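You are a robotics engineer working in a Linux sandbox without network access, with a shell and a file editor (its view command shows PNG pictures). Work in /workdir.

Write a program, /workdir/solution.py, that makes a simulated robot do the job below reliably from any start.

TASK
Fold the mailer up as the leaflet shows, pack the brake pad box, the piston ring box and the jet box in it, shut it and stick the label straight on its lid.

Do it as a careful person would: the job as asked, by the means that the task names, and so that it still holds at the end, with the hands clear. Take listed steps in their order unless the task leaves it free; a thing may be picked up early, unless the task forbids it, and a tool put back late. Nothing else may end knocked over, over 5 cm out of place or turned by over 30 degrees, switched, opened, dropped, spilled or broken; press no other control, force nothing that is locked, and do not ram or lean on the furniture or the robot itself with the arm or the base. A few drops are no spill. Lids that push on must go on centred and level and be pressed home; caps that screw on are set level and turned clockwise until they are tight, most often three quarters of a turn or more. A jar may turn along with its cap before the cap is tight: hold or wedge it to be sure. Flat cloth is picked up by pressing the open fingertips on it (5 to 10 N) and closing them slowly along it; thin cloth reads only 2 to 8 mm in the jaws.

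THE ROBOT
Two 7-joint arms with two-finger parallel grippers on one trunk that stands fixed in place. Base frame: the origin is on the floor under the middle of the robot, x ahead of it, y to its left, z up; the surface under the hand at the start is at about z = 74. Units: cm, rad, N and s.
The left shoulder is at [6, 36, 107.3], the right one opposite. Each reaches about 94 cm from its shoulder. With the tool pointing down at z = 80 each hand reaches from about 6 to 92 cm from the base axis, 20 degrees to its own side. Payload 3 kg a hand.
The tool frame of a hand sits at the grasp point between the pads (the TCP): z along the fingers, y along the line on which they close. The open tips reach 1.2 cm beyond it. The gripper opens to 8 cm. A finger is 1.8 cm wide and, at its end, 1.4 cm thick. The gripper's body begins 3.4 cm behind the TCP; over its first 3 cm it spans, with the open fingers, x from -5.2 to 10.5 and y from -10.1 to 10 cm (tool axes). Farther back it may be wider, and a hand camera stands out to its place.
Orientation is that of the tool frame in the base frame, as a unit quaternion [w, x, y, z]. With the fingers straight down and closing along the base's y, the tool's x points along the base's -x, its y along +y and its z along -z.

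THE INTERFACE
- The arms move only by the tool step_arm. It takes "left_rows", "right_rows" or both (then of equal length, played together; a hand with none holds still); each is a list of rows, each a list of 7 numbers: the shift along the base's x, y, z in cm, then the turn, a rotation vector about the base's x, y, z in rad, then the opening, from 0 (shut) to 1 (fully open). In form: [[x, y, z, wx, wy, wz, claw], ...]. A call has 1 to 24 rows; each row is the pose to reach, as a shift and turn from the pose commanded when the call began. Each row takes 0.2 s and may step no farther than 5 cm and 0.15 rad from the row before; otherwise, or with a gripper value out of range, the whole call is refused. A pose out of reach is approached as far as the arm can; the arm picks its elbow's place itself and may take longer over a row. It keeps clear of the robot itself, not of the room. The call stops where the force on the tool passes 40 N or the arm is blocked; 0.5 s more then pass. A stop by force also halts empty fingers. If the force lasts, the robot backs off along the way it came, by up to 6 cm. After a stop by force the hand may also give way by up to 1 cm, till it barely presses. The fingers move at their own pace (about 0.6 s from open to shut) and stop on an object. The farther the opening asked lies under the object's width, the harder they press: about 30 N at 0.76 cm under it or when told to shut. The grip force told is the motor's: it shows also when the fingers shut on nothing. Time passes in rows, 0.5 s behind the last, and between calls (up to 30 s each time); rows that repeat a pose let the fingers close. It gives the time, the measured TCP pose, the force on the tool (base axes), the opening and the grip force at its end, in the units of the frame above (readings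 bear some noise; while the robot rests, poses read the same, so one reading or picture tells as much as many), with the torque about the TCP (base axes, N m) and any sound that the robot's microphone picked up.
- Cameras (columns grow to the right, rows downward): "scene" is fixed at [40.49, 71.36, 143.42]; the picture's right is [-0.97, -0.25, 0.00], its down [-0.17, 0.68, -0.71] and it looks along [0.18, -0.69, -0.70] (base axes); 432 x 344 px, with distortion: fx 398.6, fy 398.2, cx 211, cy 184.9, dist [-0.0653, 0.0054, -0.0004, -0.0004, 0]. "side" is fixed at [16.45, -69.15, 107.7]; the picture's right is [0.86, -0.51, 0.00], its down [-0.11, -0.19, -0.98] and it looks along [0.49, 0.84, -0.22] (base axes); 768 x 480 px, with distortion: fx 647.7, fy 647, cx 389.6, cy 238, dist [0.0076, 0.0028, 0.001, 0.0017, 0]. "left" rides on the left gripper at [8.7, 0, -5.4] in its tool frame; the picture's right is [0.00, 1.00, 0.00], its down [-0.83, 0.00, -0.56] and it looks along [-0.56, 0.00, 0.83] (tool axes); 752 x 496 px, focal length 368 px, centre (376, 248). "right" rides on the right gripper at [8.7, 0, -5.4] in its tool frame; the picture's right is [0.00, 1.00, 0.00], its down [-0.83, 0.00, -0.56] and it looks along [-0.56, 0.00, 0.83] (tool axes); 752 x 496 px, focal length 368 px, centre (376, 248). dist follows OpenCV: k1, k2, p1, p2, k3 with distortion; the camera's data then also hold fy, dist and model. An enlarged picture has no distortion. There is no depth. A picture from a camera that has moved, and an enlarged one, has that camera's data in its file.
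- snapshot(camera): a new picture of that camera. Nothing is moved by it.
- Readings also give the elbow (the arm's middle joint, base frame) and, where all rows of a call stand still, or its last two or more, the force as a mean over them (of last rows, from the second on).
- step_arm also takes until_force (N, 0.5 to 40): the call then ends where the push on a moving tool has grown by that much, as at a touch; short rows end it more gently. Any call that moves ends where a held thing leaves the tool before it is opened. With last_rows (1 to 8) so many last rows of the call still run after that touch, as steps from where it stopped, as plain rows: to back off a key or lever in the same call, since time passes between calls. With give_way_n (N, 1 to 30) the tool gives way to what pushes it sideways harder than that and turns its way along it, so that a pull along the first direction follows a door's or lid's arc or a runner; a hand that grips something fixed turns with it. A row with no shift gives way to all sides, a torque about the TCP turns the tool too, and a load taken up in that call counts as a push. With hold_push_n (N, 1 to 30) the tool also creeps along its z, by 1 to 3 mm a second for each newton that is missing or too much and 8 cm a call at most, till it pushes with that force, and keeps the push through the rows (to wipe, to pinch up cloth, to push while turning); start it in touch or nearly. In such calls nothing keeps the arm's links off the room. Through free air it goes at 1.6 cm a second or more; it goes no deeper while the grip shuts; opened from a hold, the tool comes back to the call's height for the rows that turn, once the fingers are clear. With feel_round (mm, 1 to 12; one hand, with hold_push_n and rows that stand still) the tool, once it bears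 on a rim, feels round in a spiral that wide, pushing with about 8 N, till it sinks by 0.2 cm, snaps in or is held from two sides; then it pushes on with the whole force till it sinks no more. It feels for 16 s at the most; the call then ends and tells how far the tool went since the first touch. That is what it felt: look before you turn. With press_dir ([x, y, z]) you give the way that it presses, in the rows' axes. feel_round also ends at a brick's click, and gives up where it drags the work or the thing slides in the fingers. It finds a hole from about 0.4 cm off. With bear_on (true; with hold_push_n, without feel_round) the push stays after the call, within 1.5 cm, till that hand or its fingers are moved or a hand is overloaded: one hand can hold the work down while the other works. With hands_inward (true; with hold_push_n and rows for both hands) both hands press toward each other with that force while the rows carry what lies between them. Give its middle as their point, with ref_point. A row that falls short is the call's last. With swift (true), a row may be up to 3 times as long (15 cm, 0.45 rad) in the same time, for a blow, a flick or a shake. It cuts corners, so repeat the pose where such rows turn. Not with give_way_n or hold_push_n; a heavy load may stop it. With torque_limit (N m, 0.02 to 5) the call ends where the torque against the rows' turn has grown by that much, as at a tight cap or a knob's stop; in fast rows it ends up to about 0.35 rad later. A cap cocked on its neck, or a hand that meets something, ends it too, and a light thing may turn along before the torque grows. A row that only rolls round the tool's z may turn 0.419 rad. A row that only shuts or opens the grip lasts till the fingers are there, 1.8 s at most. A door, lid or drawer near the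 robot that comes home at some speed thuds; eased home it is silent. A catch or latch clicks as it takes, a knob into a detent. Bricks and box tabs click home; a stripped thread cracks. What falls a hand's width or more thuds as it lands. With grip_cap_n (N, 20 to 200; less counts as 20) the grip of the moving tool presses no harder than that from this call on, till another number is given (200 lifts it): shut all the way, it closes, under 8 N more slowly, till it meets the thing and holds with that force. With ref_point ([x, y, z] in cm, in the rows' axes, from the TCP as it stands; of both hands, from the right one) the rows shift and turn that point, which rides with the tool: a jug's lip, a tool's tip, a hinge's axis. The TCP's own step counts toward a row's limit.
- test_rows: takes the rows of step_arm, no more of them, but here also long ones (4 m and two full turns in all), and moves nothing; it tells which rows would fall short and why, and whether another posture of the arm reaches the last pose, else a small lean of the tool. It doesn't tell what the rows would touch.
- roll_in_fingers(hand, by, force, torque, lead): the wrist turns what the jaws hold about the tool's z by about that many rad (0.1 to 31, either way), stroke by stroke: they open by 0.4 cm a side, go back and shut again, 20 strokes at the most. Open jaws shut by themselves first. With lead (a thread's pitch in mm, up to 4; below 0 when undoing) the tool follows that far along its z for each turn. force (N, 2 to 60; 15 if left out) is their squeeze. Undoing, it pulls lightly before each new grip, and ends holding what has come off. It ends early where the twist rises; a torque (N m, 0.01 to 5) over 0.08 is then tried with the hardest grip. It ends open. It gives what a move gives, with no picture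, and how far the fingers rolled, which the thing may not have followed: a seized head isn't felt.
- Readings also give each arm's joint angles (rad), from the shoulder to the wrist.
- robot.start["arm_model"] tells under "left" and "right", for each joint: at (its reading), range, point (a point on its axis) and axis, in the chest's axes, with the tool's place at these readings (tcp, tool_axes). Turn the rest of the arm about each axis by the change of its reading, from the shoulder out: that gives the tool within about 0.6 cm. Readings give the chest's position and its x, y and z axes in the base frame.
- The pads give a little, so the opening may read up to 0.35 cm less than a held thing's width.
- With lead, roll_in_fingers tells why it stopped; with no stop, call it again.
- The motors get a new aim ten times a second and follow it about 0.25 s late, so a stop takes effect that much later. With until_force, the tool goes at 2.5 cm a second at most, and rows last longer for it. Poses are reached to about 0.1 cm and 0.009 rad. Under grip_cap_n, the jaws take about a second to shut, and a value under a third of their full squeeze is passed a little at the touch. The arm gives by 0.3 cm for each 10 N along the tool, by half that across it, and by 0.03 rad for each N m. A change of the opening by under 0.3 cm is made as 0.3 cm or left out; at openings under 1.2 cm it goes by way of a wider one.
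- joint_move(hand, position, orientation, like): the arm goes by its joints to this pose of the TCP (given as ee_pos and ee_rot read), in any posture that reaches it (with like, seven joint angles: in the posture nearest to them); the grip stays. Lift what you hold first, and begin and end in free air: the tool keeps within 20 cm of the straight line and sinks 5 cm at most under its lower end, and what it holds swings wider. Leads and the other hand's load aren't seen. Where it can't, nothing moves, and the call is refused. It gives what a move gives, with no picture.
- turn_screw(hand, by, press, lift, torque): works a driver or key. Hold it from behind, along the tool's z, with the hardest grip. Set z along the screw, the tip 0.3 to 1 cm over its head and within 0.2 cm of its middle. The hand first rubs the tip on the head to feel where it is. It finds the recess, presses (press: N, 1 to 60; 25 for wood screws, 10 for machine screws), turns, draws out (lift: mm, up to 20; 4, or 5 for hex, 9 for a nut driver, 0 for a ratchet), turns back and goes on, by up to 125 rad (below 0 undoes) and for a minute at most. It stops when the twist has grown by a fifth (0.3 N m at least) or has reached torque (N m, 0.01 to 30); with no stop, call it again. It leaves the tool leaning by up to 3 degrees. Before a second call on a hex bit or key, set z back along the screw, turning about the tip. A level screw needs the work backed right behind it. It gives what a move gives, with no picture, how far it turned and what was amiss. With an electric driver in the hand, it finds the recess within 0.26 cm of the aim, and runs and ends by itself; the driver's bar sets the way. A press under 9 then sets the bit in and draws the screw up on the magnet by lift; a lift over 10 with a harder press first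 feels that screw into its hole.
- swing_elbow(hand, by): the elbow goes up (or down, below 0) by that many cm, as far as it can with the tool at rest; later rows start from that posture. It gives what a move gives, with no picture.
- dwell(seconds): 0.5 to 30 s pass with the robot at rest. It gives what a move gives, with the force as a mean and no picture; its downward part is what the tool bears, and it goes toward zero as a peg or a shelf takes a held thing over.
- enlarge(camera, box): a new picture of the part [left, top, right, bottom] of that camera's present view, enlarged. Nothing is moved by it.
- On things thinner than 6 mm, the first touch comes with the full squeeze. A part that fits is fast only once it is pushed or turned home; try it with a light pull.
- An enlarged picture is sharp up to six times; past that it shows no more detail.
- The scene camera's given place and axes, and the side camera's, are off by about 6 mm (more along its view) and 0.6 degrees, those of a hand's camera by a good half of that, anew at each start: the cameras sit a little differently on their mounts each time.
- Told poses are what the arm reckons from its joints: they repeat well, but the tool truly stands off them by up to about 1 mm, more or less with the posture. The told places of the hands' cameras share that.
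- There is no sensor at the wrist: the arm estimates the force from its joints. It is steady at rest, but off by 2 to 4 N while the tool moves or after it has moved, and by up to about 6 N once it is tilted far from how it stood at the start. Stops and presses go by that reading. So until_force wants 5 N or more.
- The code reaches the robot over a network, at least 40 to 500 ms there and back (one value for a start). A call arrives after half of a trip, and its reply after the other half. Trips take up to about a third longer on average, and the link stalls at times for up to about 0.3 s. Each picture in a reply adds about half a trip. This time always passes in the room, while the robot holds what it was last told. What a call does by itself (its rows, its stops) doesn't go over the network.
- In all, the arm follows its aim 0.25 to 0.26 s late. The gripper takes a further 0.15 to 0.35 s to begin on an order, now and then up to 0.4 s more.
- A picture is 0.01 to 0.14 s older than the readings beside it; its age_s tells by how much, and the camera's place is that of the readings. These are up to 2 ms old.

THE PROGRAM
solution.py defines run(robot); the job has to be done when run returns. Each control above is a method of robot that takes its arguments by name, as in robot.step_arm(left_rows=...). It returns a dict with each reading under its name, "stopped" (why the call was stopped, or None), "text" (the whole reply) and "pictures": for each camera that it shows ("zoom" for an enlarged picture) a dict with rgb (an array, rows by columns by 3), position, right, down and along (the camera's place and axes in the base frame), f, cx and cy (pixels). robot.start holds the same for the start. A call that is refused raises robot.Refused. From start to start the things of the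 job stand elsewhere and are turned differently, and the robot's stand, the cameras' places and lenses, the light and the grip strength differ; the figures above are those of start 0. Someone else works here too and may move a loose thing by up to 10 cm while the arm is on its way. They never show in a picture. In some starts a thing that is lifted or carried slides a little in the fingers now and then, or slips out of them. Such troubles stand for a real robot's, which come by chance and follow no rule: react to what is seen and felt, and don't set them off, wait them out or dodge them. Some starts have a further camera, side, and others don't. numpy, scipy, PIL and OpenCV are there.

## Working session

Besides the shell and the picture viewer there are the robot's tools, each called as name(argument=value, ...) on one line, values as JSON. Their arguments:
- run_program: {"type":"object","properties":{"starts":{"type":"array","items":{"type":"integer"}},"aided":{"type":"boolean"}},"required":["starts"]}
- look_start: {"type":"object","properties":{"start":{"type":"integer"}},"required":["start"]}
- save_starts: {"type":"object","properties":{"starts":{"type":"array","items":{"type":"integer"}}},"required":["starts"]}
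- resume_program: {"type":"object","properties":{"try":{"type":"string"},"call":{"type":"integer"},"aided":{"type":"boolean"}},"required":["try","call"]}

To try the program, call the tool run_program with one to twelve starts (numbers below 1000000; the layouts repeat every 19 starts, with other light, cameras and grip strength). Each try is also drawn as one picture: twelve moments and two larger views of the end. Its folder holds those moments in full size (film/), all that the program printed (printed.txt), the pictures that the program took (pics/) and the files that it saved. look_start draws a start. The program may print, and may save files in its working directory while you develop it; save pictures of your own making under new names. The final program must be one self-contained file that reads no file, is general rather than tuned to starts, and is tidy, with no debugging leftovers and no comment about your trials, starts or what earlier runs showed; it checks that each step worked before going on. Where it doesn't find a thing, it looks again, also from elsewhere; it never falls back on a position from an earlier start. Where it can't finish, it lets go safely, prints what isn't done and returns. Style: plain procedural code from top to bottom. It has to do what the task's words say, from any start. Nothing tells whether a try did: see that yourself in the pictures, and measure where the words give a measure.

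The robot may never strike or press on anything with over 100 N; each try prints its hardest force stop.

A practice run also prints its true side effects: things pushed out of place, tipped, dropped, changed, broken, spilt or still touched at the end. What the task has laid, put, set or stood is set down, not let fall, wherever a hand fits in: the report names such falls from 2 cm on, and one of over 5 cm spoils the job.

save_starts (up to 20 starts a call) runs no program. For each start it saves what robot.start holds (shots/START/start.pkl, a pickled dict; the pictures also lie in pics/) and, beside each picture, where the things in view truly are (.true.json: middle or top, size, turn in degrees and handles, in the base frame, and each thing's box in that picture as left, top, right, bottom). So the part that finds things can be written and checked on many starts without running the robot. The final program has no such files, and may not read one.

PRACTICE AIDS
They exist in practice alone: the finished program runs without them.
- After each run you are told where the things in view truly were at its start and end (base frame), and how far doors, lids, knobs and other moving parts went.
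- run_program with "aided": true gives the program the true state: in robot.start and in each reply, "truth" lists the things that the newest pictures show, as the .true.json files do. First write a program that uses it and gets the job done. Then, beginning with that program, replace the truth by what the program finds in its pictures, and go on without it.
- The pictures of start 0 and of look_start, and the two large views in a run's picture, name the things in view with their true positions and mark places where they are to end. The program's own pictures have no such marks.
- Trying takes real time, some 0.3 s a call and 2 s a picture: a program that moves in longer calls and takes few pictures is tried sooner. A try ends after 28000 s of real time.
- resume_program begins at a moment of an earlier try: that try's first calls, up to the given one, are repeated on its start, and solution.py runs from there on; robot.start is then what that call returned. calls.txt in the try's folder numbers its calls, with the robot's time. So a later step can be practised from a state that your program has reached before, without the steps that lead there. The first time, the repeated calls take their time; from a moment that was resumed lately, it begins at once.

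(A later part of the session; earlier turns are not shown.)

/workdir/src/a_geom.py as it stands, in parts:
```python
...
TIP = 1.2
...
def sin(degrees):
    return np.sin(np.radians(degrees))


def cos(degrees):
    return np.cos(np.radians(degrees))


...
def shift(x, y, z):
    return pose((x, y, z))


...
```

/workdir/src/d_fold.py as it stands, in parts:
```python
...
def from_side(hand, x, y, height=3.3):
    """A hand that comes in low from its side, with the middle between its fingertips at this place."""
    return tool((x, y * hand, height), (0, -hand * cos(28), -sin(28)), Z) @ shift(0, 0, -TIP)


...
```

```bash
cd /workdir && ls && cat build.py && cat src/a_geom.py && cat src/c_motion.py
```

```text
build.py
chk.py
e1.py
geo.py
lib0.py
mont.py
ortho.py
pics
runs
shots
solution.py
src
start0
summ.py
t_chk.py
t_vis.py
v
vis0.py
import sys,glob,pickle,base64,zlib
# usage: build.py "stage1;stage2" [try ck] [opts]
stages=sys.argv[1].split(';'); res=''; opts='{}'
rest=sys.argv[2:]
if rest and rest[-1].startswith('{'): opts=rest.pop()
if rest:
    raw=open(f'runs/{rest[0]}/ck_{rest[1]}.pkl','rb').read(); res=base64.b64encode(zlib.compress(raw)).decode(); print('resume',rest[0],'call',pickle.loads(raw)['n'])
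src=''.join(open(f).read() for f in sorted(glob.glob('src/[a-x]_*.py')))+open('src/z_dev.py').read()
src+=f'\nSTAGES={stages!r}\nRESUME={res!r}\nOPTS={opts}\n'
compile(src,'solution.py','exec'); open('solution.py','w').write(src)
"""Fold a mailer from its flat blank, pack three boxes, shut it and label it."""
import cv2
import numpy as np
from scipy.signal import fftconvolve
from scipy.spatial.transform import Rotation

LEFT, RIGHT = 1, -1
NAME = {LEFT: "left", RIGHT: "right"}
X, Y, Z = np.eye(3)
CARD = 0.3
TIP = 1.2
FINGER = 1.4


# ---------------------------------------------------------------- geometry

def vec(*values):
    return np.array(values, float)


def unit(v):
    return np.asarray(v, float) / np.linalg.norm(v)


def sin(degrees):
    return np.sin(np.radians(degrees))


def cos(degrees):
    return np.cos(np.radians(degrees))


def wrap(degrees, period=360):
    return (degrees + period / 2) % period - period / 2


def pose(place=(0, 0, 0), rotation=np.eye(3)):
    frame = np.eye(4)
    frame[:3, :3], frame[:3, 3] = rotation, place
    return frame


def shift(x, y, z):
    return pose((x, y, z))


def turn(axis, degrees, point=(0, 0, 0)):
    """A turn about the axis through a point."""
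    rotation = cv2.Rodrigues(unit(axis) * np.radians(degrees))[0]
    return pose(point - rotation @ point, rotation)


def upright(x, y, z, yaw):
    return shift(x, y, z) @ turn(Z, yaw)


def yaw_of(frame):
    return np.degrees(np.arctan2(frame[1, 0], frame[0, 0]))


def inverse(frame):
    return pose(-frame[:3, :3].T @ frame[:3, 3], frame[:3, :3].T)


def apply(frame, points):
    return np.asarray(points, float) @ frame[:3, :3].T + frame[:3, 3]


def tool(place, fingers, camera):
    """A hand pose from the way its fingers point and the side its camera is on."""
    z = unit(fingers)
    x = unit(camera - z * (z @ camera))
    return pose(place, np.stack([x, np.cross(z, x), z], 1))


def difference(a, b):
    """The shift and the rotation vector that lead from pose a to pose b."""
    return b[:3, 3] - a[:3, 3], Rotation.from_matrix(b[:3, :3] @ a[:3, :3].T).as_rotvec()


def between(a, b, share):
    step, spin = difference(a, b)
    return pose(a[:3, 3] + share * step, cv2.Rodrigues(share * spin)[0] @ a[:3, :3])


# ---------------------------------------------------------------- the mailer
# Its frame lies on the table under the middle of the base: x runs toward the
# lid, y to the left. Each panel has a parent, a point on its crease, the way it
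# leads off from that crease, and its cut edges on the flat blank.

HALF_DEPTH, HALF_WIDTH = 6.13, 9.85
WALL, WALL_TOP, INNER_WALL = 7.07, 0.69, 6.84
EAR_Y, WING_Y = 9.5, 8.67
LID_X, FLAP_X = 13.24, 25.23


def make_panels():
    panels = {"base": (None, None, None, [])}

    def add(name, parent, crease, way, *edges):
        panels[name] = (parent, vec(*crease, CARD / 2), vec(*way, 0), [np.array(e, float) for e in edges])

    add("front", "base", (-HALF_DEPTH, 0), (-1, 0), [(-13.2, 9.5), (-13.2, 1.1)], [(-13.2, -1.1), (-13.2, -9.5)])
    add("back", "base", (HALF_DEPTH, 0), (1, 0))
    add("lid", "back", (LID_X, 0), (1, 0))
    corner = [(FLAP_X, 8.2), (29.7, 8.2), (30.7, 7.93), (31.43, 7.2), (31.7, 6.2)]
    add("flap", "lid", (FLAP_X, 0), (1, 0), [(x, -y) for x, y in corner] + corner[::-1])
    ear = [(13.05, 9.5), (12.87, 12.6), (11.5, 15.2), (6.8, 15.2)]
    wing = [(24.6, WING_Y), (22.42, 14.83), (18.5, 14.83), (16.4, 13.3), (14.8, 11.8), (13.98, 10.5), (13.58, 9.2)]
    for side in (LEFT, RIGHT):
        def line(points, end=1):
            return [(end * x, side * y) for x, y in points][::side * end]

        add(("front ear", side), "front", (0, side * EAR_Y), (0, side), line(ear, -1))
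        add(("back ear", side), "back", (0, side * EAR_Y), (0, side), line(ear))
        add(("wing", side), "lid", (0, side * WING_Y), (0, side), line(wing))
        outer = [(6.28, 15.2), (6.28, 16.92)]
        add(("outer", side), "base", (0, side * HALF_WIDTH), (0, side), line(outer), line(outer, -1))
        add(("top", side), ("outer", side), (0, side * 16.92), (0, side))
        add(("inner", side), ("top", side), (0, side * 17.61), (0, side),
            line([(5.9, 17.61), (5.6, 24.45), (4.6, 24.45)]), line([(1.9, 24.45), (-1.9, 24.45)]),
            line([(5.9, 17.61), (5.6, 24.45), (4.6, 24.45)], -1))
    return panels


PANELS = make_panels()


def panel_pose(name, folds):
    """Where a panel lies when the creases stand at the given angles."""
    parent, crease, way, _ = PANELS[name]
    if parent is None:
        return np.eye(4)
    above = panel_pose(parent, folds)
    return above @ turn(np.cross(way, Z), folds[name], crease) if folds.get(name) else above


def edge_points(lines, height, spacing=0.5):
    """Points along lines that run anticlockwise round a shape, and their directions."""
    points, ways = [], []
    for line in lines:
        for a, b in zip(line[:-1], line[1:]):
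            length = np.linalg.norm(b - a)
            count = max(1, int(length / spacing))
            points += [(*(a + (b - a) * (i + 0.5) / count), height) for i in range(count)]
            ways += [(*((b - a) / length), 0)] * count
    return np.array(points), np.array(ways)


BLANK_OUTLINE = edge_points([line for panel in PANELS.values() for line in panel[3]], CARD)
SIDE_OUTLINE = edge_points([line for part in ("outer", "inner") for side in (LEFT, RIGHT)
                            for line in PANELS[part, side][3]], CARD)


# ---------------------------------------------------------------- moving

class Failed(Exception):
    """A step could not be finished."""


state = {}
aim, jaws = {}, {}


def measured(hand):
    w, x, y, z = state["reply"][NAME[hand] + "_ee_rot"]
    return pose(state["reply"][NAME[hand] + "_ee_pos"], Rotation.from_quat([x, y, z, w]).as_matrix())


def opening(hand):
    return state["reply"][NAME[hand] + "_opening"]


def force(hand):
    return np.array(state["reply"][NAME[hand] + "_contact_force"], float)


def begin(robot):
    state.update(robot=robot, reply=robot.dwell(seconds=0.5), sounds="")
    for hand in (LEFT, RIGHT):
        aim[hand], jaws[hand] = measured(hand), min(8.0, opening(hand))


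def wait(seconds):
    state["reply"] = state["robot"].dwell(seconds=seconds)


def plan_rows(ways, step, spin):
    """Cut the hands' ways, lists of poses or of (pose, jaw width), into equally many short rows."""
    stops = {}
    for hand, way in ways.items():
        stops[hand] = [(aim[hand], jaws[hand])]
        for stop in way if isinstance(way, list) else [way]:
            target, width = stop if isinstance(stop, tuple) else (stop, stops[hand][-1][1])
            stops[hand].append((stops[hand][-1][0] if target is None else target, width))
    longest = max(map(len, stops.values()))
    rows = {hand: [] for hand in ways}
    for i in range(1, longest):
        legs = {hand: (way[min(i, len(way)) - 1], way[min(i, len(way) - 1)]) for hand, way in stops.items()}
        sizes = [np.linalg.norm(difference(a[0], b[0]), axis=1) / (step, spin) for a, b in legs.values()]
        count = max(1, int(np.ceil(np.max(sizes) - 1e-6)))
        for hand, (a, b) in legs.items():
            rows[hand] += [(between(a[0], b[0], (k + 1) / count), b[1]) for k in range(count)]
    return rows


def relative_rows(hand, rows):
    return [[*map(float, np.concatenate(difference(aim[hand], target))), float(np.clip(width / 8, 0, 1))]
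            for target, width in rows]


def move(ways, step=4.0, spin=0.13, **options):
    """Move one hand or both along their ways. False where something stopped them or they fell short."""
    rows = plan_rows(ways, step, spin)
    total = len(next(iter(rows.values())))
    batch = min(24, int(2.6 / spin))
    for first in range(0, total, batch):
        part = {hand: rows[hand][first:first + batch] for hand in rows}
        reply = state["reply"] = state["robot"].step_arm(
            **{NAME[hand] + "_rows": relative_rows(hand, part[hand]) for hand in part}, **options)
        state["sounds"] += reply["text"]
        arrived = not reply["stopped"]
        for hand in part:
            aim[hand], jaws[hand] = part[hand][-1]
            off, askew = np.linalg.norm(difference(aim[hand], measured(hand)), axis=1)
            short = (off > 1.0 or askew > 0.1) and "hold_push_n" not in options
            if reply["stopped"] or short or "hold_push_n" in options:
                aim[hand] = measured(hand)
            arrived = arrived and not short
        if not arrived:
            return False
    return True


def go(ways, **options):
    if not move(ways, **options):
        raise Failed("a hand could not go its way")


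def set_jaws(hand, width, **options):
    move({hand: [(None, width)] * 2}, **options)


def look(hand):
    return make_view(hand, state["robot"].snapshot(camera=NAME[hand])["pictures"][NAME[hand]])
```

```bash
cd /workdir && cat src/d_fold.py && cat src/z_dev.py && cat chk.py && cat t_chk.py
```

```text
# ---------------------------------------------------------------- finding the blank

job = {}


def survey():
    """Look over the table from three pairs of places, find the blank and calibrate the cameras on it."""
    level = 74.0
    views = []
    for place, fingers, camera in (((50, 21, 44), (sin(20), 0, -cos(20)), (-1, 0, 0)),
                                   ((44, 17, 32), -Z, Y), ((55, 19, 34), -Z, (1, 0.4, 0))):
        go({hand: (tool(vec(*place) * (1, hand, 1) + level * Z, vec(*fingers), vec(*camera) * (1, hand, 1)), 8)
            for hand in (LEFT, RIGHT)})
        views += [look(LEFT), look(RIGHT)]
    frame, _ = search_blank(views[2:], level)
    job["box"], share = calibrate(views, frame)
    job["edge"], _ = find_table_edge(views, job["box"])
    job["survey"] = views
    go({hand: tool((44, 24 * hand, level + 30), -Z, hand * Y) for hand in (LEFT, RIGHT)})


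def in_box(frame):
    return job["box"] @ frame


def leave(hand, way):
    """Draw a hand off what it pressed on, and take up its measured place again."""
    go({hand: shift(*way) @ aim[hand]})
    aim[hand] = measured(hand)


def press_down(hand, target, depth):
    """Come down on a place until the fingers touch, then go on by depth."""
    go({hand: shift(0, 0, 0.9) @ target})
    aim[hand] = measured(hand)
    if move({hand: shift(0, 0, -0.6) @ target}, step=0.15, until_force=5):
        raise Failed("the fingers touched nothing")
    go({hand: shift(0, 0, -depth) @ aim[hand]})


def overhang(point):
    return -apply(inverse(job["edge"]) @ job["box"], point)[0]


def view_pose(hand):
    return in_box(tool((0, 17 * hand, 27), -Z, hand * Y))


def drag_to_edge():
    """Pull the blank forward until its front wall stands out over the table's edge; the hand stays on it."""
    first = job["first"] = LEFT if yaw_of(inverse(job["edge"]) @ job["box"]) > 0 else RIGHT
    pin = -first
    spot = tool((0.8, 12.0 * pin, CARD + 1.4), (-sin(28), 0, -cos(28)), -X)
    go({pin: [shift(0, 0, 22) @ in_box(spot), shift(0, 0, 4) @ in_box(spot)], first: view_pose(first)})
    press_down(pin, in_box(spot), 0.55)
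    for _ in range(7):
        job["box"], share = fit_flat([look(first)], job["box"], BLANK_OUTLINE)
        missing = 2.8 - overhang((-13.2, 7.5 * first, 0))
        note("drag", pic=False, missing=missing, share=share)
        if missing < 0.3:
            return
        way = -min(missing, 4) * job["edge"][:3, 0]
        go({pin: shift(*(1.2 * way)) @ aim[pin]}, step=0.6)
        job["box"] = shift(*(0.9 * way)) @ job["box"]
    raise Failed("the blank did not slide to the table's edge")


def front_grip(hand, depth=3.0, gap=0.0, tilt=0.0):
    """The hand on the flat front wall, in the blank's frame; tilt lifts it off that plane about the wall's edge."""
    edge = vec(-13.2, 7.2 * hand, CARD / 2)
    grip = turn(Z, -10 * hand, edge) @ tool(edge + (depth - TIP) * X + gap * Z, X, hand * Y)
    return turn(Y, tilt, edge) @ grip


def take_front_wall():
    hand = job["first"]

    def fork(angle, depth, width):
        frame = panel_pose("front", {"front": angle}) @ front_grip(hand, depth, width / 2 - CARD / 2, 60 - angle)
        return in_box(frame), width

    under = fork(0, 1.9, 8)[0]
    before = shift(*(-1.8 * job["box"][:3, 0])) @ under
    go({hand: [shift(0, 0, 16) @ before, shift(0, 0, 4) @ before]})
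    go({hand: [before, shift(0, 0, -0.3) @ under]}, step=1.0)
    note("under")
    go({hand: [fork(a, 1.9 + max(0, a - 25) / 20, 8) for a in range(0, 46, 5)]}, step=1.0)
    note("forked")
    go({hand: [fork(45, 2.9, w) for w in (7, 6, 5, 4, 3, 2, 2)] + [fork(a, 3.0, 2) for a in (50, 55, 60)]}, step=1.0)
    go({hand: [(in_box(panel_pose("front", {"front": 60}) @ front_grip(hand)), 1.3)] * 2})
    set_jaws(hand, 0)
    note("pinched")
    go({hand: [in_box(panel_pose("front", {"front": a}) @ front_grip(hand)) for a in range(65, 91, 5)]})
    note("up")


def flipped(hand, angle, lean):
    """The hand on the front wall while the base stands on the back crease at this angle."""
    hinge = vec(HALF_DEPTH, 0, CARD / 2 + 0.15 * min(1, angle / 30))
    return in_box(turn(Y, angle, hinge) @ panel_pose("front", {"front": lean - angle}) @ front_grip(hand))


def crease_back_wall():
    hand = job["first"]
    pin = -hand
    leave(pin, (2, 0, 9))
    go({pin: (in_box(tool((6, 22 * pin, 22), -Z, -X)), 0)})
    inside = max(4.0, 37 - job["edge"][0, 3]) - HALF_DEPTH
    local = inverse(job["edge"]) @ job["box"]
    pulled = job["box"] @ shift((inside - local[0, 3]) / local[0, 0], 0, 0)
    go({hand: flipped(hand, 10, 90)})
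    for job["box"] in (pulled, pulled @ turn(Z, -yaw_of(local))):
        go({hand: flipped(hand, 10, 90)}, step=1.5, spin=0.06)
    spot = in_box(tool((28.3, 5.5 * pin, CARD + TIP + 0.2), (-sin(15), 0, -cos(15)), -X))
    go({pin: [in_box(tool((22, 13 * pin, 14), -Z, -X)), shift(0, 0, 4) @ spot]})
    press_down(pin, spot, 0.55)
    go({hand: [flipped(hand, a, 90 + a / 14) for a in range(16, 137, 8)]})
    note("flipped")
    wait(20)
    go({hand: [flipped(hand, a, 90 + a / 14) for a in range(130, 79, -10)]})
    leave(pin, (0, 0, 2))
    go({pin: [in_box(tool((25, 12 * pin, 8), -Z, -X)), in_box(tool((10, 32 * pin, 25), -Z, -X))]})
    go({hand: [flipped(hand, a, 90 + a / 14) for a in range(72, 7, -8)]})
    job["box"] = job["edge"] @ shift(HALF_DEPTH + 1.2, apply(inverse(job["edge"]), job["box"][:3, 3])[1], 0)
    go({hand: [flipped(hand, 8, 90), flipped(hand, 0, 90)]}, step=1.5)
    go({hand: [in_box(panel_pose("front", {"front": a}) @ front_grip(hand)) for a in (80, 70, 60, 52)]})
    set_jaws(hand, 3)
    go({hand: aim[hand] @ shift(0, 0, -6)})
    go({h: (view_pose(h), 8) for h in (LEFT, RIGHT)})
    job["box"], share = fit_flat([look(LEFT), look(RIGHT)], job["box"], SIDE_OUTLINE)
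    note("down", share=share)


def pin_side_wall(hand):
    spot = in_box(tool((0, 19.6 * hand, CARD + TIP), -Z, hand * Y))
    go({hand: [(shift(0, 0, 14) @ spot, 7.5), shift(0, 0, 3) @ spot]})
    press_down(hand, spot, 0.85)


def front_push(angle):
    """The left hand, shut, behind the front wall at this angle."""
    tip = apply(panel_pose("front", {"front": angle}), (-HALF_DEPTH - 5.3, -2, 0))
    return in_box(tool(tip, (sin(30), 0, -cos(30)), Y) @ shift(0, -FINGER, -TIP))


def set_front_wall():
    pin_side_wall(RIGHT)
    before = shift(*(-3 * job["box"][:3, 0])) @ front_push(32)
    go({LEFT: [(shift(0, 0, 14) @ before, 0), before]})
    go({LEFT: [front_push(a) for a in range(32, 129, 6)]}, step=1.0)
    note("128")
    move({LEFT: shift(0.3, 0, -2.2) @ aim[LEFT]}, step=0.15, until_force=8)
    go({LEFT: shift(0, 0, -0.35) @ aim[LEFT]})
    note("stop")
    wait(30)
    note("held", pic=False)
    go({LEFT: [front_push(a) for a in range(125, 59, -5)]}, step=1.0)
    leave(LEFT, (0, 0, 6))
    note("set")


def front_ear_way(hand):
    """Poses and jaw widths that lead one finger round the front ear's crease while the other backs the wall."""
    way = []
    for angle in range(-30, 161, 10):
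        x = -HALF_DEPTH + 3.8 * sin(angle) - 0.15 * cos(angle) - 2.0 * np.clip((100 - angle) / 50, 0, 1)
        y = EAR_Y + 3.8 * cos(angle) + 0.15 * sin(angle) + 0.9
        backing = -HALF_DEPTH - 0.15 - 1.3 * np.clip((150 - angle) / 30, 0, 1)
        width = max(3.0 if angle < 130 else 1.3, x - backing)
        way.append((tool((x - width / 2, y * hand, 3.3 + TIP), -Z, hand * Y), width))
    return way + [(tool((-HALF_DEPTH + 0.15, 6.8 * hand, 3.3 + TIP), -Z, hand * Y), 1.3)]


def fold_front_ear(hand):
    way = [(in_box(p), width) for p, width in front_ear_way(hand)]
    go({hand: [(shift(0, 0, 9) @ way[0][0], way[0][1]), way[0]]})
    go({hand: way[:13]}, step=0.6)
    note("ear 90")
    go({hand: way[13:]}, step=0.3)
    set_jaws(hand, 0)
    note("ear squeezed")
    wait(3)
    go({hand: way[-1:-10:-1]}, step=0.4)
    go({hand: shift(*(2 * hand * job["box"][:3, 1])) @ aim[hand]})
    leave(hand, (0, 0, 9))
    note("ear set")


def from_side(hand, x, y, height=3.3):
    """A hand that comes in low from its side, with the middle between its fingertips at this place."""
    return tool((x, y * hand, height), (0, -hand * cos(28), -sin(28)), Z) @ shift(0, 0, -TIP)


def back_ear_way(hand):
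    way = [(from_side(hand, 6.3, 20), 8), (from_side(hand, 6.3, 13.4), 8), (from_side(hand, 4.3, 13.4), 8), (from_side(hand, 4.0, 13.4), 6.5)]
    for angle in range(0, 126, 5):
        width = max(0.0, 5.2 - angle / 14)
        x = HALF_DEPTH - 3.7 * sin(angle) + 0.15 * cos(angle) - FINGER * np.clip((angle - 75) / 40, 0, 1)
        y = EAR_Y + 3.7 * cos(angle) + 0.15 * sin(angle) + 0.3
        way.append((from_side(hand, x - width / 2, y), width))
    return way


def back_hold(hand):
    return from_side(hand, HALF_DEPTH - 0.15, 7.0)


def fold_back_ear(hand, behind):
    way = [(in_box(p), width) for p, width in back_ear_way(hand)]
    go({hand: [(in_box(shift(-3, 6 * hand, 9) @ from_side(hand, 6.3, 20)), 8), way[0], way[1]]})
    note("behind ear")
    go({hand: way[2:]}, step=0.6)
    note("pushed")
    wait(3)
    go({hand: [in_box(from_side(hand, 2, 11)), in_box(from_side(hand, 2, 15.5))]}, step=1.0)
    width = behind - 3.85
    go({hand: [(in_box(from_side(hand, behind - width / 2, 15.5)), width)] * 3})
    note("back")
    go({hand: in_box(from_side(hand, behind - width / 2, 7.0))}, step=0.6)
    note("in")
    go({hand: [(in_box(between(from_side(hand, behind - width / 2, 7.0), back_hold(hand), k / 8)), width + (1.3 - width) * k / 8) for k in range(1, 9)]})
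    set_jaws(hand, 0)
    note("squeezed")


# ---------------------------------------------------------------- dev only
import pickle, base64, zlib, traceback
np.set_printoptions(precision=1, suppress=True, linewidth=200)
DEV = {"n": 0, "ims": [], "cams": {}}
ABBR = {"front wall": "F", "back wall": "B", "lid": "lid", "tuck flap": "flap"}
for _s in ("left", "right"):
    for _k, _v in (("front ear", "fe"), ("back ear", "be"), ("outer wall", "o"), ("wall top", "t"), ("inner wall", "i"), ("lid wing", "w")):
        ABBR[_s + " " + _k] = _s[0].upper() + _v


class Counter:
    def __init__(self, robot): self.r = robot; self.Refused = robot.Refused; self.start = robot.start
    def __getattr__(self, name):
        def call(**kw):
            out = getattr(self.r, name)(**kw); DEV["n"] += 1
            if name == "step_arm":
                lines = [l for l in out["text"].split("\n") if l and not l.startswith(("clock", "left_", "right_", "chest", "left joints", "right joints", "truth"))]
                t = " ".join(lines)
                if (out["stopped"] and "until_force" not in kw) or any(w in t for w in ("short", "sound", "heard", "click", "thud")):
                    print("  #%d" % DEV["n"], (out["stopped"] or "")[:100], t[:260])
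            return out
        return call


def note(tag, pic=True, at=(0, 0, 7), r=22, **kw):
    if not DEV.get("notes", True): return
    robot = state["robot"]; name = DEV.get("cam", "side")
    c = DEV["cams"].get(name) or DEV["cams"]["scene"]; name = name if name in DEV["cams"] else "scene"
    p = apply(job["box"], at) - c["position"]; z = p @ c["along"]
    u = vec(c["cx"] + c["f"] * (p @ c["right"]) / z, c["cy"] + c["f"] * (p @ c["down"]) / z); s = r * c["f"] / z
    H, W = c["size"]; b = [max(0, u[0] - s), max(0, u[1] - s * .68), min(W, u[0] + s), min(H, u[1] + s * .68)]
    o = robot.enlarge(camera=name, box=[int(x) for x in b]); tr = o.get("truth", []); DEV["truth"] = {t["name"]: t for t in tr}
    txt = " ".join("%s=%.0f" % (ABBR.get(t["name"][7:], t["name"]), t["now"]) for t in sorted(tr, key=lambda t: t["name"]) if abs(t.get("now", 0)) > 1.5)
    m = DEV["truth"].get("mailer")
    if m: txt += " M=%s" % np.array([*apply(inverse(job["box"]), m["centre"]), wrap(m["yaw"] + 90 - yaw_of(job["box"]), 180), m["tilt"]])
    print("[%d] %s: %s | L%s %.2f R%s %.2f" % (DEV["n"], tag, txt, np.round(force(LEFT)).astype(int), opening(LEFT), np.round(force(RIGHT)).astype(int), opening(RIGHT)),
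          *["%s=%s" % (k, np.round(v, 2)) for k, v in kw.items()])
    if pic:
        im = cv2.resize(np.ascontiguousarray(o["pictures"]["zoom"]["rgb"][:, :, ::-1]), (440, 300), interpolation=cv2.INTER_AREA)
        cv2.putText(im, "%d %s" % (DEV["n"], tag), (4, 16), 0, 0.55, (0, 255, 255), 1, cv2.LINE_AA)
        DEV["ims"].append(im); k = (len(DEV["ims"]) - 1) // 9; I = DEV["ims"][k * 9:]; I = I + [I[0] * 0] * (-len(I) % 3)
        cv2.imwrite("m%d.jpg" % k, np.vstack([np.hstack(I[i:i + 3]) for i in range(0, len(I), 3)]))


def run(robot):
    if RESUME:
        ck = pickle.loads(zlib.decompress(base64.b64decode(RESUME)))
        DEV.update(n=ck["n"], cams=ck["cams"]); begin(Counter(robot))
        job.update(ck["job"]); mount.update(ck["mount"]); aim.update(ck["aim"]); jaws.update(ck["jaws"])
    else:
        for k in ("side", "scene"):
            p = robot.start["pictures"].get(k)
            if p: DEV["cams"][k] = {**{q: np.array(p[q], float) for q in ("position", "right", "down", "along", "f", "cx", "cy")}, "size": p["rgb"].shape[:2]}
        begin(Counter(robot))
    DEV.update(OPTS)
    for name in STAGES:
        try: eval(name if "(" in name else name + "()")
        except Failed as e:
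            print("FAILED in", name, e, [f.lineno for f in traceback.extract_tb(e.__traceback__)][2:]); DEV["notes"] = True; note("failed"); return
        pickle.dump(dict(n=DEV["n"], cams=DEV["cams"], job={k: v for k, v in job.items() if k != "survey"}, mount=mount, aim=aim, jaws=jaws),
                    open("ck_%s.pkl" % "".join(ch for ch in name if ch.isalnum() or ch in "_-"), "wb"))
# offline clearance checker (dev only)
import sys
exec(open('src/a_geom.py').read())
np.set_printoptions(precision=1,suppress=True,linewidth=170)
POLY={'base':[(-6.13,-9.85),(6.13,-9.85),(6.13,9.85),(-6.13,9.85)],'front':[(-13.2,-9.5),(-6.13,-9.5),(-6.13,9.5),(-13.2,9.5)],
'back':[(13.24,-9.5),(6.13,-9.5),(6.13,9.5),(13.24,9.5)],'lid':[(13.24,-8.67),(25.23,-8.67),(25.23,8.67),(13.24,8.67)],
'flap':[(25.23,-8.2),(30.3,-8.2),(31.7,-6.8),(31.7,6.8),(30.3,8.2),(25.23,8.2)]}
for s in (1,-1):
    e=[(13.03,9.5),(12.83,12.6),(11.43,15.15),(6.4,15.15),(6.4,9.5)]
    POLY['front ear',s]=[(-x,s*y) for x,y in e]; POLY['back ear',s]=[(x,s*y) for x,y in e]
    POLY['wing',s]=[(x,s*y) for x,y in [(24.6,8.67),(22.5,14.8),(18.5,14.8),(16.4,13.3),(14.8,11.8),(13.9,10.5),(13.5,8.67)]]
    POLY['outer',s]=[(-6.28,s*9.85),(6.28,s*9.85),(6.28,s*16.92),(-6.28,s*16.92)]
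    POLY['top',s]=[(-5.9,s*17.61),(5.9,s*17.61),(5.9,s*16.92),(-5.9,s*16.92)]
    POLY['inner',s]=[(-5.9,s*17.61),(5.9,s*17.61),(5.6,s*24.35),(-5.6,s*24.35)]
def fill(P):
    P=np.array(P,np.float32); g=np.stack(np.meshgrid(np.arange(P[:,0].min(),P[:,0].max(),.4),np.arange(P[:,1].min(),P[:,1].max(),.4)),-1).reshape(-1,2)
    g=[p for p in g if cv2.pointPolygonTest(P,tuple(map(float,p)),False)>0]
    e=[a+(b-a)*t for a,b in zip(P,np.roll(P,-1,0)) for t in np.linspace(0,1,int(np.linalg.norm(b-a)/.25)+2)]
    q=np.array(g+e); return np.c_[q,np.full(len(q),.15)]
PTS={k:fill(v) for k,v in POLY.items()}
def boxes(g):
    B={'body':[(-2.1,2.1,-10.1,10.1,-5,-3.4),(-2.7,2.7,-10.1,10.1,-7,-5),(-3.2,3.2,-10.1,10.1,-10,-7)],'cam':[(7,10.5,-2.2,2.2,-7.4,-3.6),(3,8,-1.2,1.2,-9.5,-6)],'bbox':[(-5.2,-3,-1.5,1.5,-9.5,-6.2)],
       'wrist':[(-4.6,4.6,-4.6,4.6,-17,-10),(-6,6,-6,6,-28,-17)]}
    B['f+']=[(-.9,.9,g/2,g/2+1.4,-1.2,1.2),(-1,1,g/2+.2,g/2+2.4,-3.4,-1.2)]; B['f-']=[(a,b,-d,-c,e,f) for a,b,c,d,e,f in B['f+']]
    return B
def bdist(P,b):
    b=np.array(b).reshape(3,2); q=np.abs(P-b.mean(1))-(b[:,1]-b[:,0])/2
    return (np.linalg.norm(np.maximum(q,0),axis=1)+np.minimum(q.max(1),0)).min()
def bpts(b,n=1.0):
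    ax=[np.linspace(b[2*i],b[2*i+1],int((b[2*i+1]-b[2*i])/n)+2) for i in range(3)]
    return np.stack(np.meshgrid(*ax),-1).reshape(-1,3)
def short(k): return k if isinstance(k,str) else ('L' if k[1]>0 else 'R')+k[0].replace(' ','')
def check(H,g,folds,M=np.eye(4),other=None,lim=0.8,table=-99):
    out={}; Hi=inverse(H)
    for part,bs in boxes(g).items():
        for k,P in PTS.items():
            Q=apply(Hi@M@panel_pose(k,folds),P); d=min(bdist(Q,b) for b in bs)-.15
            if d<lim: out[part+'/'+short(k)]=d
        W=apply(H,np.vstack([bpts(b) for b in bs])); W=W[W[:,0]>table]
        if len(W) and W[:,2].min()<lim+.5: out[part+'/table']=W[:,2].min()
    if other is not None:
        W=apply(Hi@other[0],np.vstack([bpts(b) for bs in boxes(other[1]).values() for b in bs]))
        out['hands']=min(bdist(W,b) for bs in boxes(g).values() for b in bs)
    return ' '.join('%s=%.1f'%kv for kv in out.items())
exec(open('chk.py').read())
for p in (16,19,22,25):
  for h in (2.9,3.3):
    for y in (7.0,):
      H=tool((5.98,y,h),(0,-cos(p),-sin(p)),Z)@shift(0,0,-TIP)
      print(p,h,y,check(H,.6,{'front':84,'back':90,'lid':-25,('front ear',1):95,('back ear',1):175},lim=1.0).split('f+')[0])
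```

```bash
cd /workdir && cat src/b_vision.py; ls runs | tail -20
```

```text
# ---------------------------------------------------------------- pictures

FINGER_ROW = 0.68
MOUNT_ERROR = vec(0.3, 0.3, 0.3, 0.006, 0.006, 0.006)
mount = {LEFT: np.zeros(6), RIGHT: np.zeros(6)}


def make_view(hand, picture):
    axes = np.stack([picture["right"], picture["down"], picture["along"]], 1).astype(float)
    rgb = np.asarray(picture["rgb"], np.float32)
    return {"hand": hand, "told": pose(picture["position"], axes), "f": picture["f"],
            "centre": vec(picture["cx"], picture["cy"]) - 0.5, "rgb": rgb,
            "light": cv2.GaussianBlur(rgb @ np.float32([0.5, 0.4, 0.1]), (0, 0), 0.8) + 12}


def camera_pose(view, correction=None):
    correction = mount[view["hand"]] if correction is None else correction
    return view["told"] @ pose(correction[:3], cv2.Rodrigues(correction[3:])[0])


def project(view, points, correction=None):
    local = apply(inverse(camera_pose(view, correction)), points)
    return view["centre"] + view["f"] * local[..., :2] / np.maximum(local[..., 2:], 1e-3)


def in_sight(view, pixels, margin=3):
    """Which pixels lie in the picture and above the hand's own fingers."""
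    rows, columns = view["light"].shape
    return ((pixels[..., 0] > margin) & (pixels[..., 0] < columns - 1 - margin)
            & (pixels[..., 1] > margin) & (pixels[..., 1] < rows * FINGER_ROW))


def sample(image, pixels):
    pixels = np.asarray(pixels, np.float32)
    return cv2.remap(image, pixels[..., 0], pixels[..., 1], cv2.INTER_LINEAR, borderMode=cv2.BORDER_REPLICATE)


def plan_view(view, layer, frame, xs, ys):
    """The picture laid out on a plane, rows along its x, and the part that was in sight."""
    grid = np.stack([*np.meshgrid(xs, ys, indexing="ij"), np.zeros((len(xs), len(ys)))], -1)
    pixels = project(view, apply(frame, grid))
    return sample(view[layer], pixels), in_sight(view, pixels)


def find_steps(view, pixels, normals, reach, either_way):
    """For each point, the way along its normal to the clearest step down in light, and that step."""
    offsets = np.arange(-reach - 1, reach + 1.01, 0.5)
    profile = sample(view["light"], pixels[:, None] + offsets[:, None] * normals[:, None])
    drop = (profile[:, :-4] - profile[:, 4:]) / profile.mean(1, keepdims=True)
    drop = np.where(either_way[:, None], np.abs(drop), drop)
    offsets = offsets[2:-2]
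    best = (drop * (1 - 0.5 * (offsets / reach) ** 2)).argmax(1).clip(1, len(offsets) - 2)
    low, peak, high = (drop[np.arange(len(best)), best + k] for k in (-1, 0, 1))
    fine = (0.5 * (low - high) / np.minimum(low - 2 * peak + high, -1e-6)).clip(-1, 1)
    return offsets[best] + 0.5 * fine, peak


def fit_edges(views, model, guess, spread, reaches=(12, 8, 5, 3, 2), step=0.12):
    """Fit numbers to the edges in pictures.

    model(numbers, view) gives pixels on the edges, pixels a little farther along them, and which
    of them may be darker inside than outside. Returns the numbers and the share of edges found.
    """
    guess, spread = np.array(guess, float), np.array(spread, float)
    numbers, share = guess.copy(), 0.0
    for reach in reaches:
        slopes, misses, weights = [], [], []
        for view in views:
            pixels, ahead, either_way = model(numbers, view)
            keep = in_sight(view, pixels, reach)
            if not keep.any():
                continue
            along = (ahead - pixels)[keep]
            normals = along[:, ::-1] * (-1, 1) / (np.linalg.norm(along, axis=1, keepdims=True) + 1e-9)
            miss, drop = find_steps(view, pixels[keep], normals, reach, either_way[keep])
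            nudged = [model(numbers + 0.01 * nudge, view)[0] - pixels for nudge in np.diag(spread)]
            slopes.append(np.stack([100 * (n[keep] * normals).sum(1) for n in nudged], 1))
            misses.append(miss)
            weights.append(np.clip(drop / step, 0, 1) ** 2)
        if not slopes:
            return numbers, 0.0
        slope, miss, weight = np.vstack(slopes), np.concatenate(misses), np.concatenate(weights)
        change, rest = np.zeros(len(guess)), miss
        for scale in (reach, reach / 2, reach / 3, reach / 4):
            trust = 0.5 * weight / (1 + (rest / scale) ** 2) ** 2
            change = np.linalg.solve(slope.T @ (slope * trust[:, None]) + np.eye(len(guess)),
                                     slope.T @ (trust * miss) - (numbers - guess) / spread)
            rest = miss - slope @ change
        numbers = numbers + change * spread
        share = float(np.mean((np.abs(rest) < 1.2) & (weight > 0.5)))
    return numbers, share


def outline_pixels(view, frame, outline, correction=None):
    """An outline of card as the camera sees it: where a cut edge faces the camera, the middle of it."""
    points, ways = outline
    eye = apply(inverse(frame), view["told"][:3, 3])
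    facing = (np.cross(ways, Z) * (eye - points)).sum(1) > 0
    points = points - np.outer(facing, Z) * CARD / 2
    return (project(view, apply(frame, points), correction), project(view, apply(frame, points + 0.1 * ways), correction),
            np.zeros(len(points), bool))


def search_blank(views, height):
    """Slide and turn the blank's outline over the pictures; the best place and its score."""
    cell = 0.4
    xs, ys = np.arange(0, 110, cell), np.arange(-60, 60, cell)
    slope, count = np.zeros((2, len(xs), len(ys))), np.full((len(xs), len(ys)), 1e-6)
    for view in views:
        light, seen = plan_view(view, "light", shift(0, 0, height + CARD), xs, ys)
        gradient = np.array(np.gradient(cv2.GaussianBlur(np.log(light), (0, 0), 1.5)))
        slope += seen * gradient / (np.hypot(*gradient) + 0.04)
        count += seen
    slope /= count
    points, ways = BLANK_OUTLINE
    best, radius = (-1.0, None), 90
    for yaw in np.arange(-44, 45, 2.0):
        cells = np.round(apply(turn(Z, yaw), points)[:, :2] / cell).astype(int)
        inward = apply(turn(Z, yaw + 90), ways)
        score = 0
        for axis in (0, 1):
            kernel = np.zeros((2 * radius + 1, 2 * radius + 1))
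            np.add.at(kernel, (radius - cells[:, 0], radius - cells[:, 1]), inward[:, axis] / len(points))
            score = score + fftconvolve(slope[axis], kernel, "same")
        i, j = np.unravel_index(score.argmax(), score.shape)
        if score[i, j] > best[0]:
            best = (score[i, j], upright(xs[i], ys[j], height, yaw))
    return best[1], best[0]


def fit_flat(views, frame, outline):
    """Fit the mailer's place on the table to the outline of parts that lie flat."""
    def model(n, view):
        return outline_pixels(view, frame @ upright(n[0], n[1], 0, n[2]), outline)

    n, share = fit_edges(views, model, (0, 0, 0), (3, 3, 6), (16, 12, 8, 5, 3, 2))
    return frame @ upright(n[0], n[1], 0, n[2]), share


def calibrate(views, frame):
    """Fit the blank together with the way the two hand cameras really sit."""
    def model(n, view):
        correction = n[4:10] if view["hand"] == LEFT else n[10:]
        return outline_pixels(view, frame @ upright(*n[:4]), BLANK_OUTLINE, correction)

    n, share = fit_edges(views, model, np.zeros(16), [2, 2, 0.1, 4, *MOUNT_ERROR, *MOUNT_ERROR], (14, 10, 6, 4, 3, 2))
    mount[LEFT], mount[RIGHT] = n[4:10], n[10:]
    return frame @ upright(*n[:4]), share


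def find_table_edge(views, frame):
    """The table's front edge as a frame on it, x pointing over the table: wood is browner than the floor."""
    xs, ys = np.arange(10, frame[0, 3] + 2, 0.1), frame[1, 3] + np.arange(-34, 34, 0.5)
    rise, count = np.zeros((len(xs) - 8, len(ys))), np.full((len(xs) - 8, len(ys)), 1e-6)
    grid = np.stack([*np.meshgrid(xs, ys, indexing="ij"), np.zeros((len(xs), len(ys)))], -1)
    local = apply(inverse(frame), grid)
    bare = (np.abs(local[..., 1]) > 16) & (local[..., 0] < -7) | (np.abs(local[..., 1]) > 25.5) | (local[..., 0] < -14)
    for view in views:
        rgb, seen = plan_view(view, "rgb", shift(0, 0, frame[2, 3]), xs, ys)
        brown = cv2.GaussianBlur(np.log((rgb[..., 0] + 8) / (rgb[..., 2] + 8)), (0, 0), 1.5)
        valid = (seen & bare)[8:] & (seen & bare)[:-8]
        rise += valid * np.clip(brown[8:] - brown[:-8], -0.4, 0.4)
        count += valid
    rise /= count
    best = (-1.0, None)
    for yaw in np.arange(-20, 20.1, 0.5):
        rows = np.arange(len(rise))[:, None] - np.round((ys - frame[1, 3]) * np.tan(np.radians(yaw)) / 0.1).astype(int)
        score = (rise[rows.clip(0, len(rise) - 1), np.arange(len(ys))]).mean(1)
        if score.max() > best[0]:
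            best = (score.max(), upright(xs[score.argmax() + 4], frame[1, 3], frame[2, 3], yaw))
    return best[1], best[0]
002_start0
003_start0
004_start0
005_start0
006_start0
007_start0
008_start0
009_start0
010_start0
011_start0
012_start0
013_start0
013_start1
013_start18
013_start3
013_start9
014_start0
015_start0
016_start0
017_start0
```

```bash
cd /workdir && python3 - <<'E'
import re
s=open('src/d_fold.py').read()
s=s.replace("def from_side(hand, x, y, height=3.3):","def from_side(hand, x, y, height=3.0):").replace("(0, -hand * cos(28), -sin(28)), Z) @ shift(0, 0, -TIP)","(0, -hand * cos(22), -sin(22)), Z) @ shift(0, 0, -TIP)")
open('src/d_fold.py','w').write(s)
E
python3 build.py "crease_back_wall;set_front_wall;fold_front_ear(LEFT);fold_back_ear(LEFT,9.35)" 017_start0 take_front_wall; ls v | head -50
```

```text
resume 017_start0 call 35
all_left.png
all_right.png
all_scene.png
all_side.png
h.png
o.png
sc.jpg
views0.jpg
views9.jpg
```

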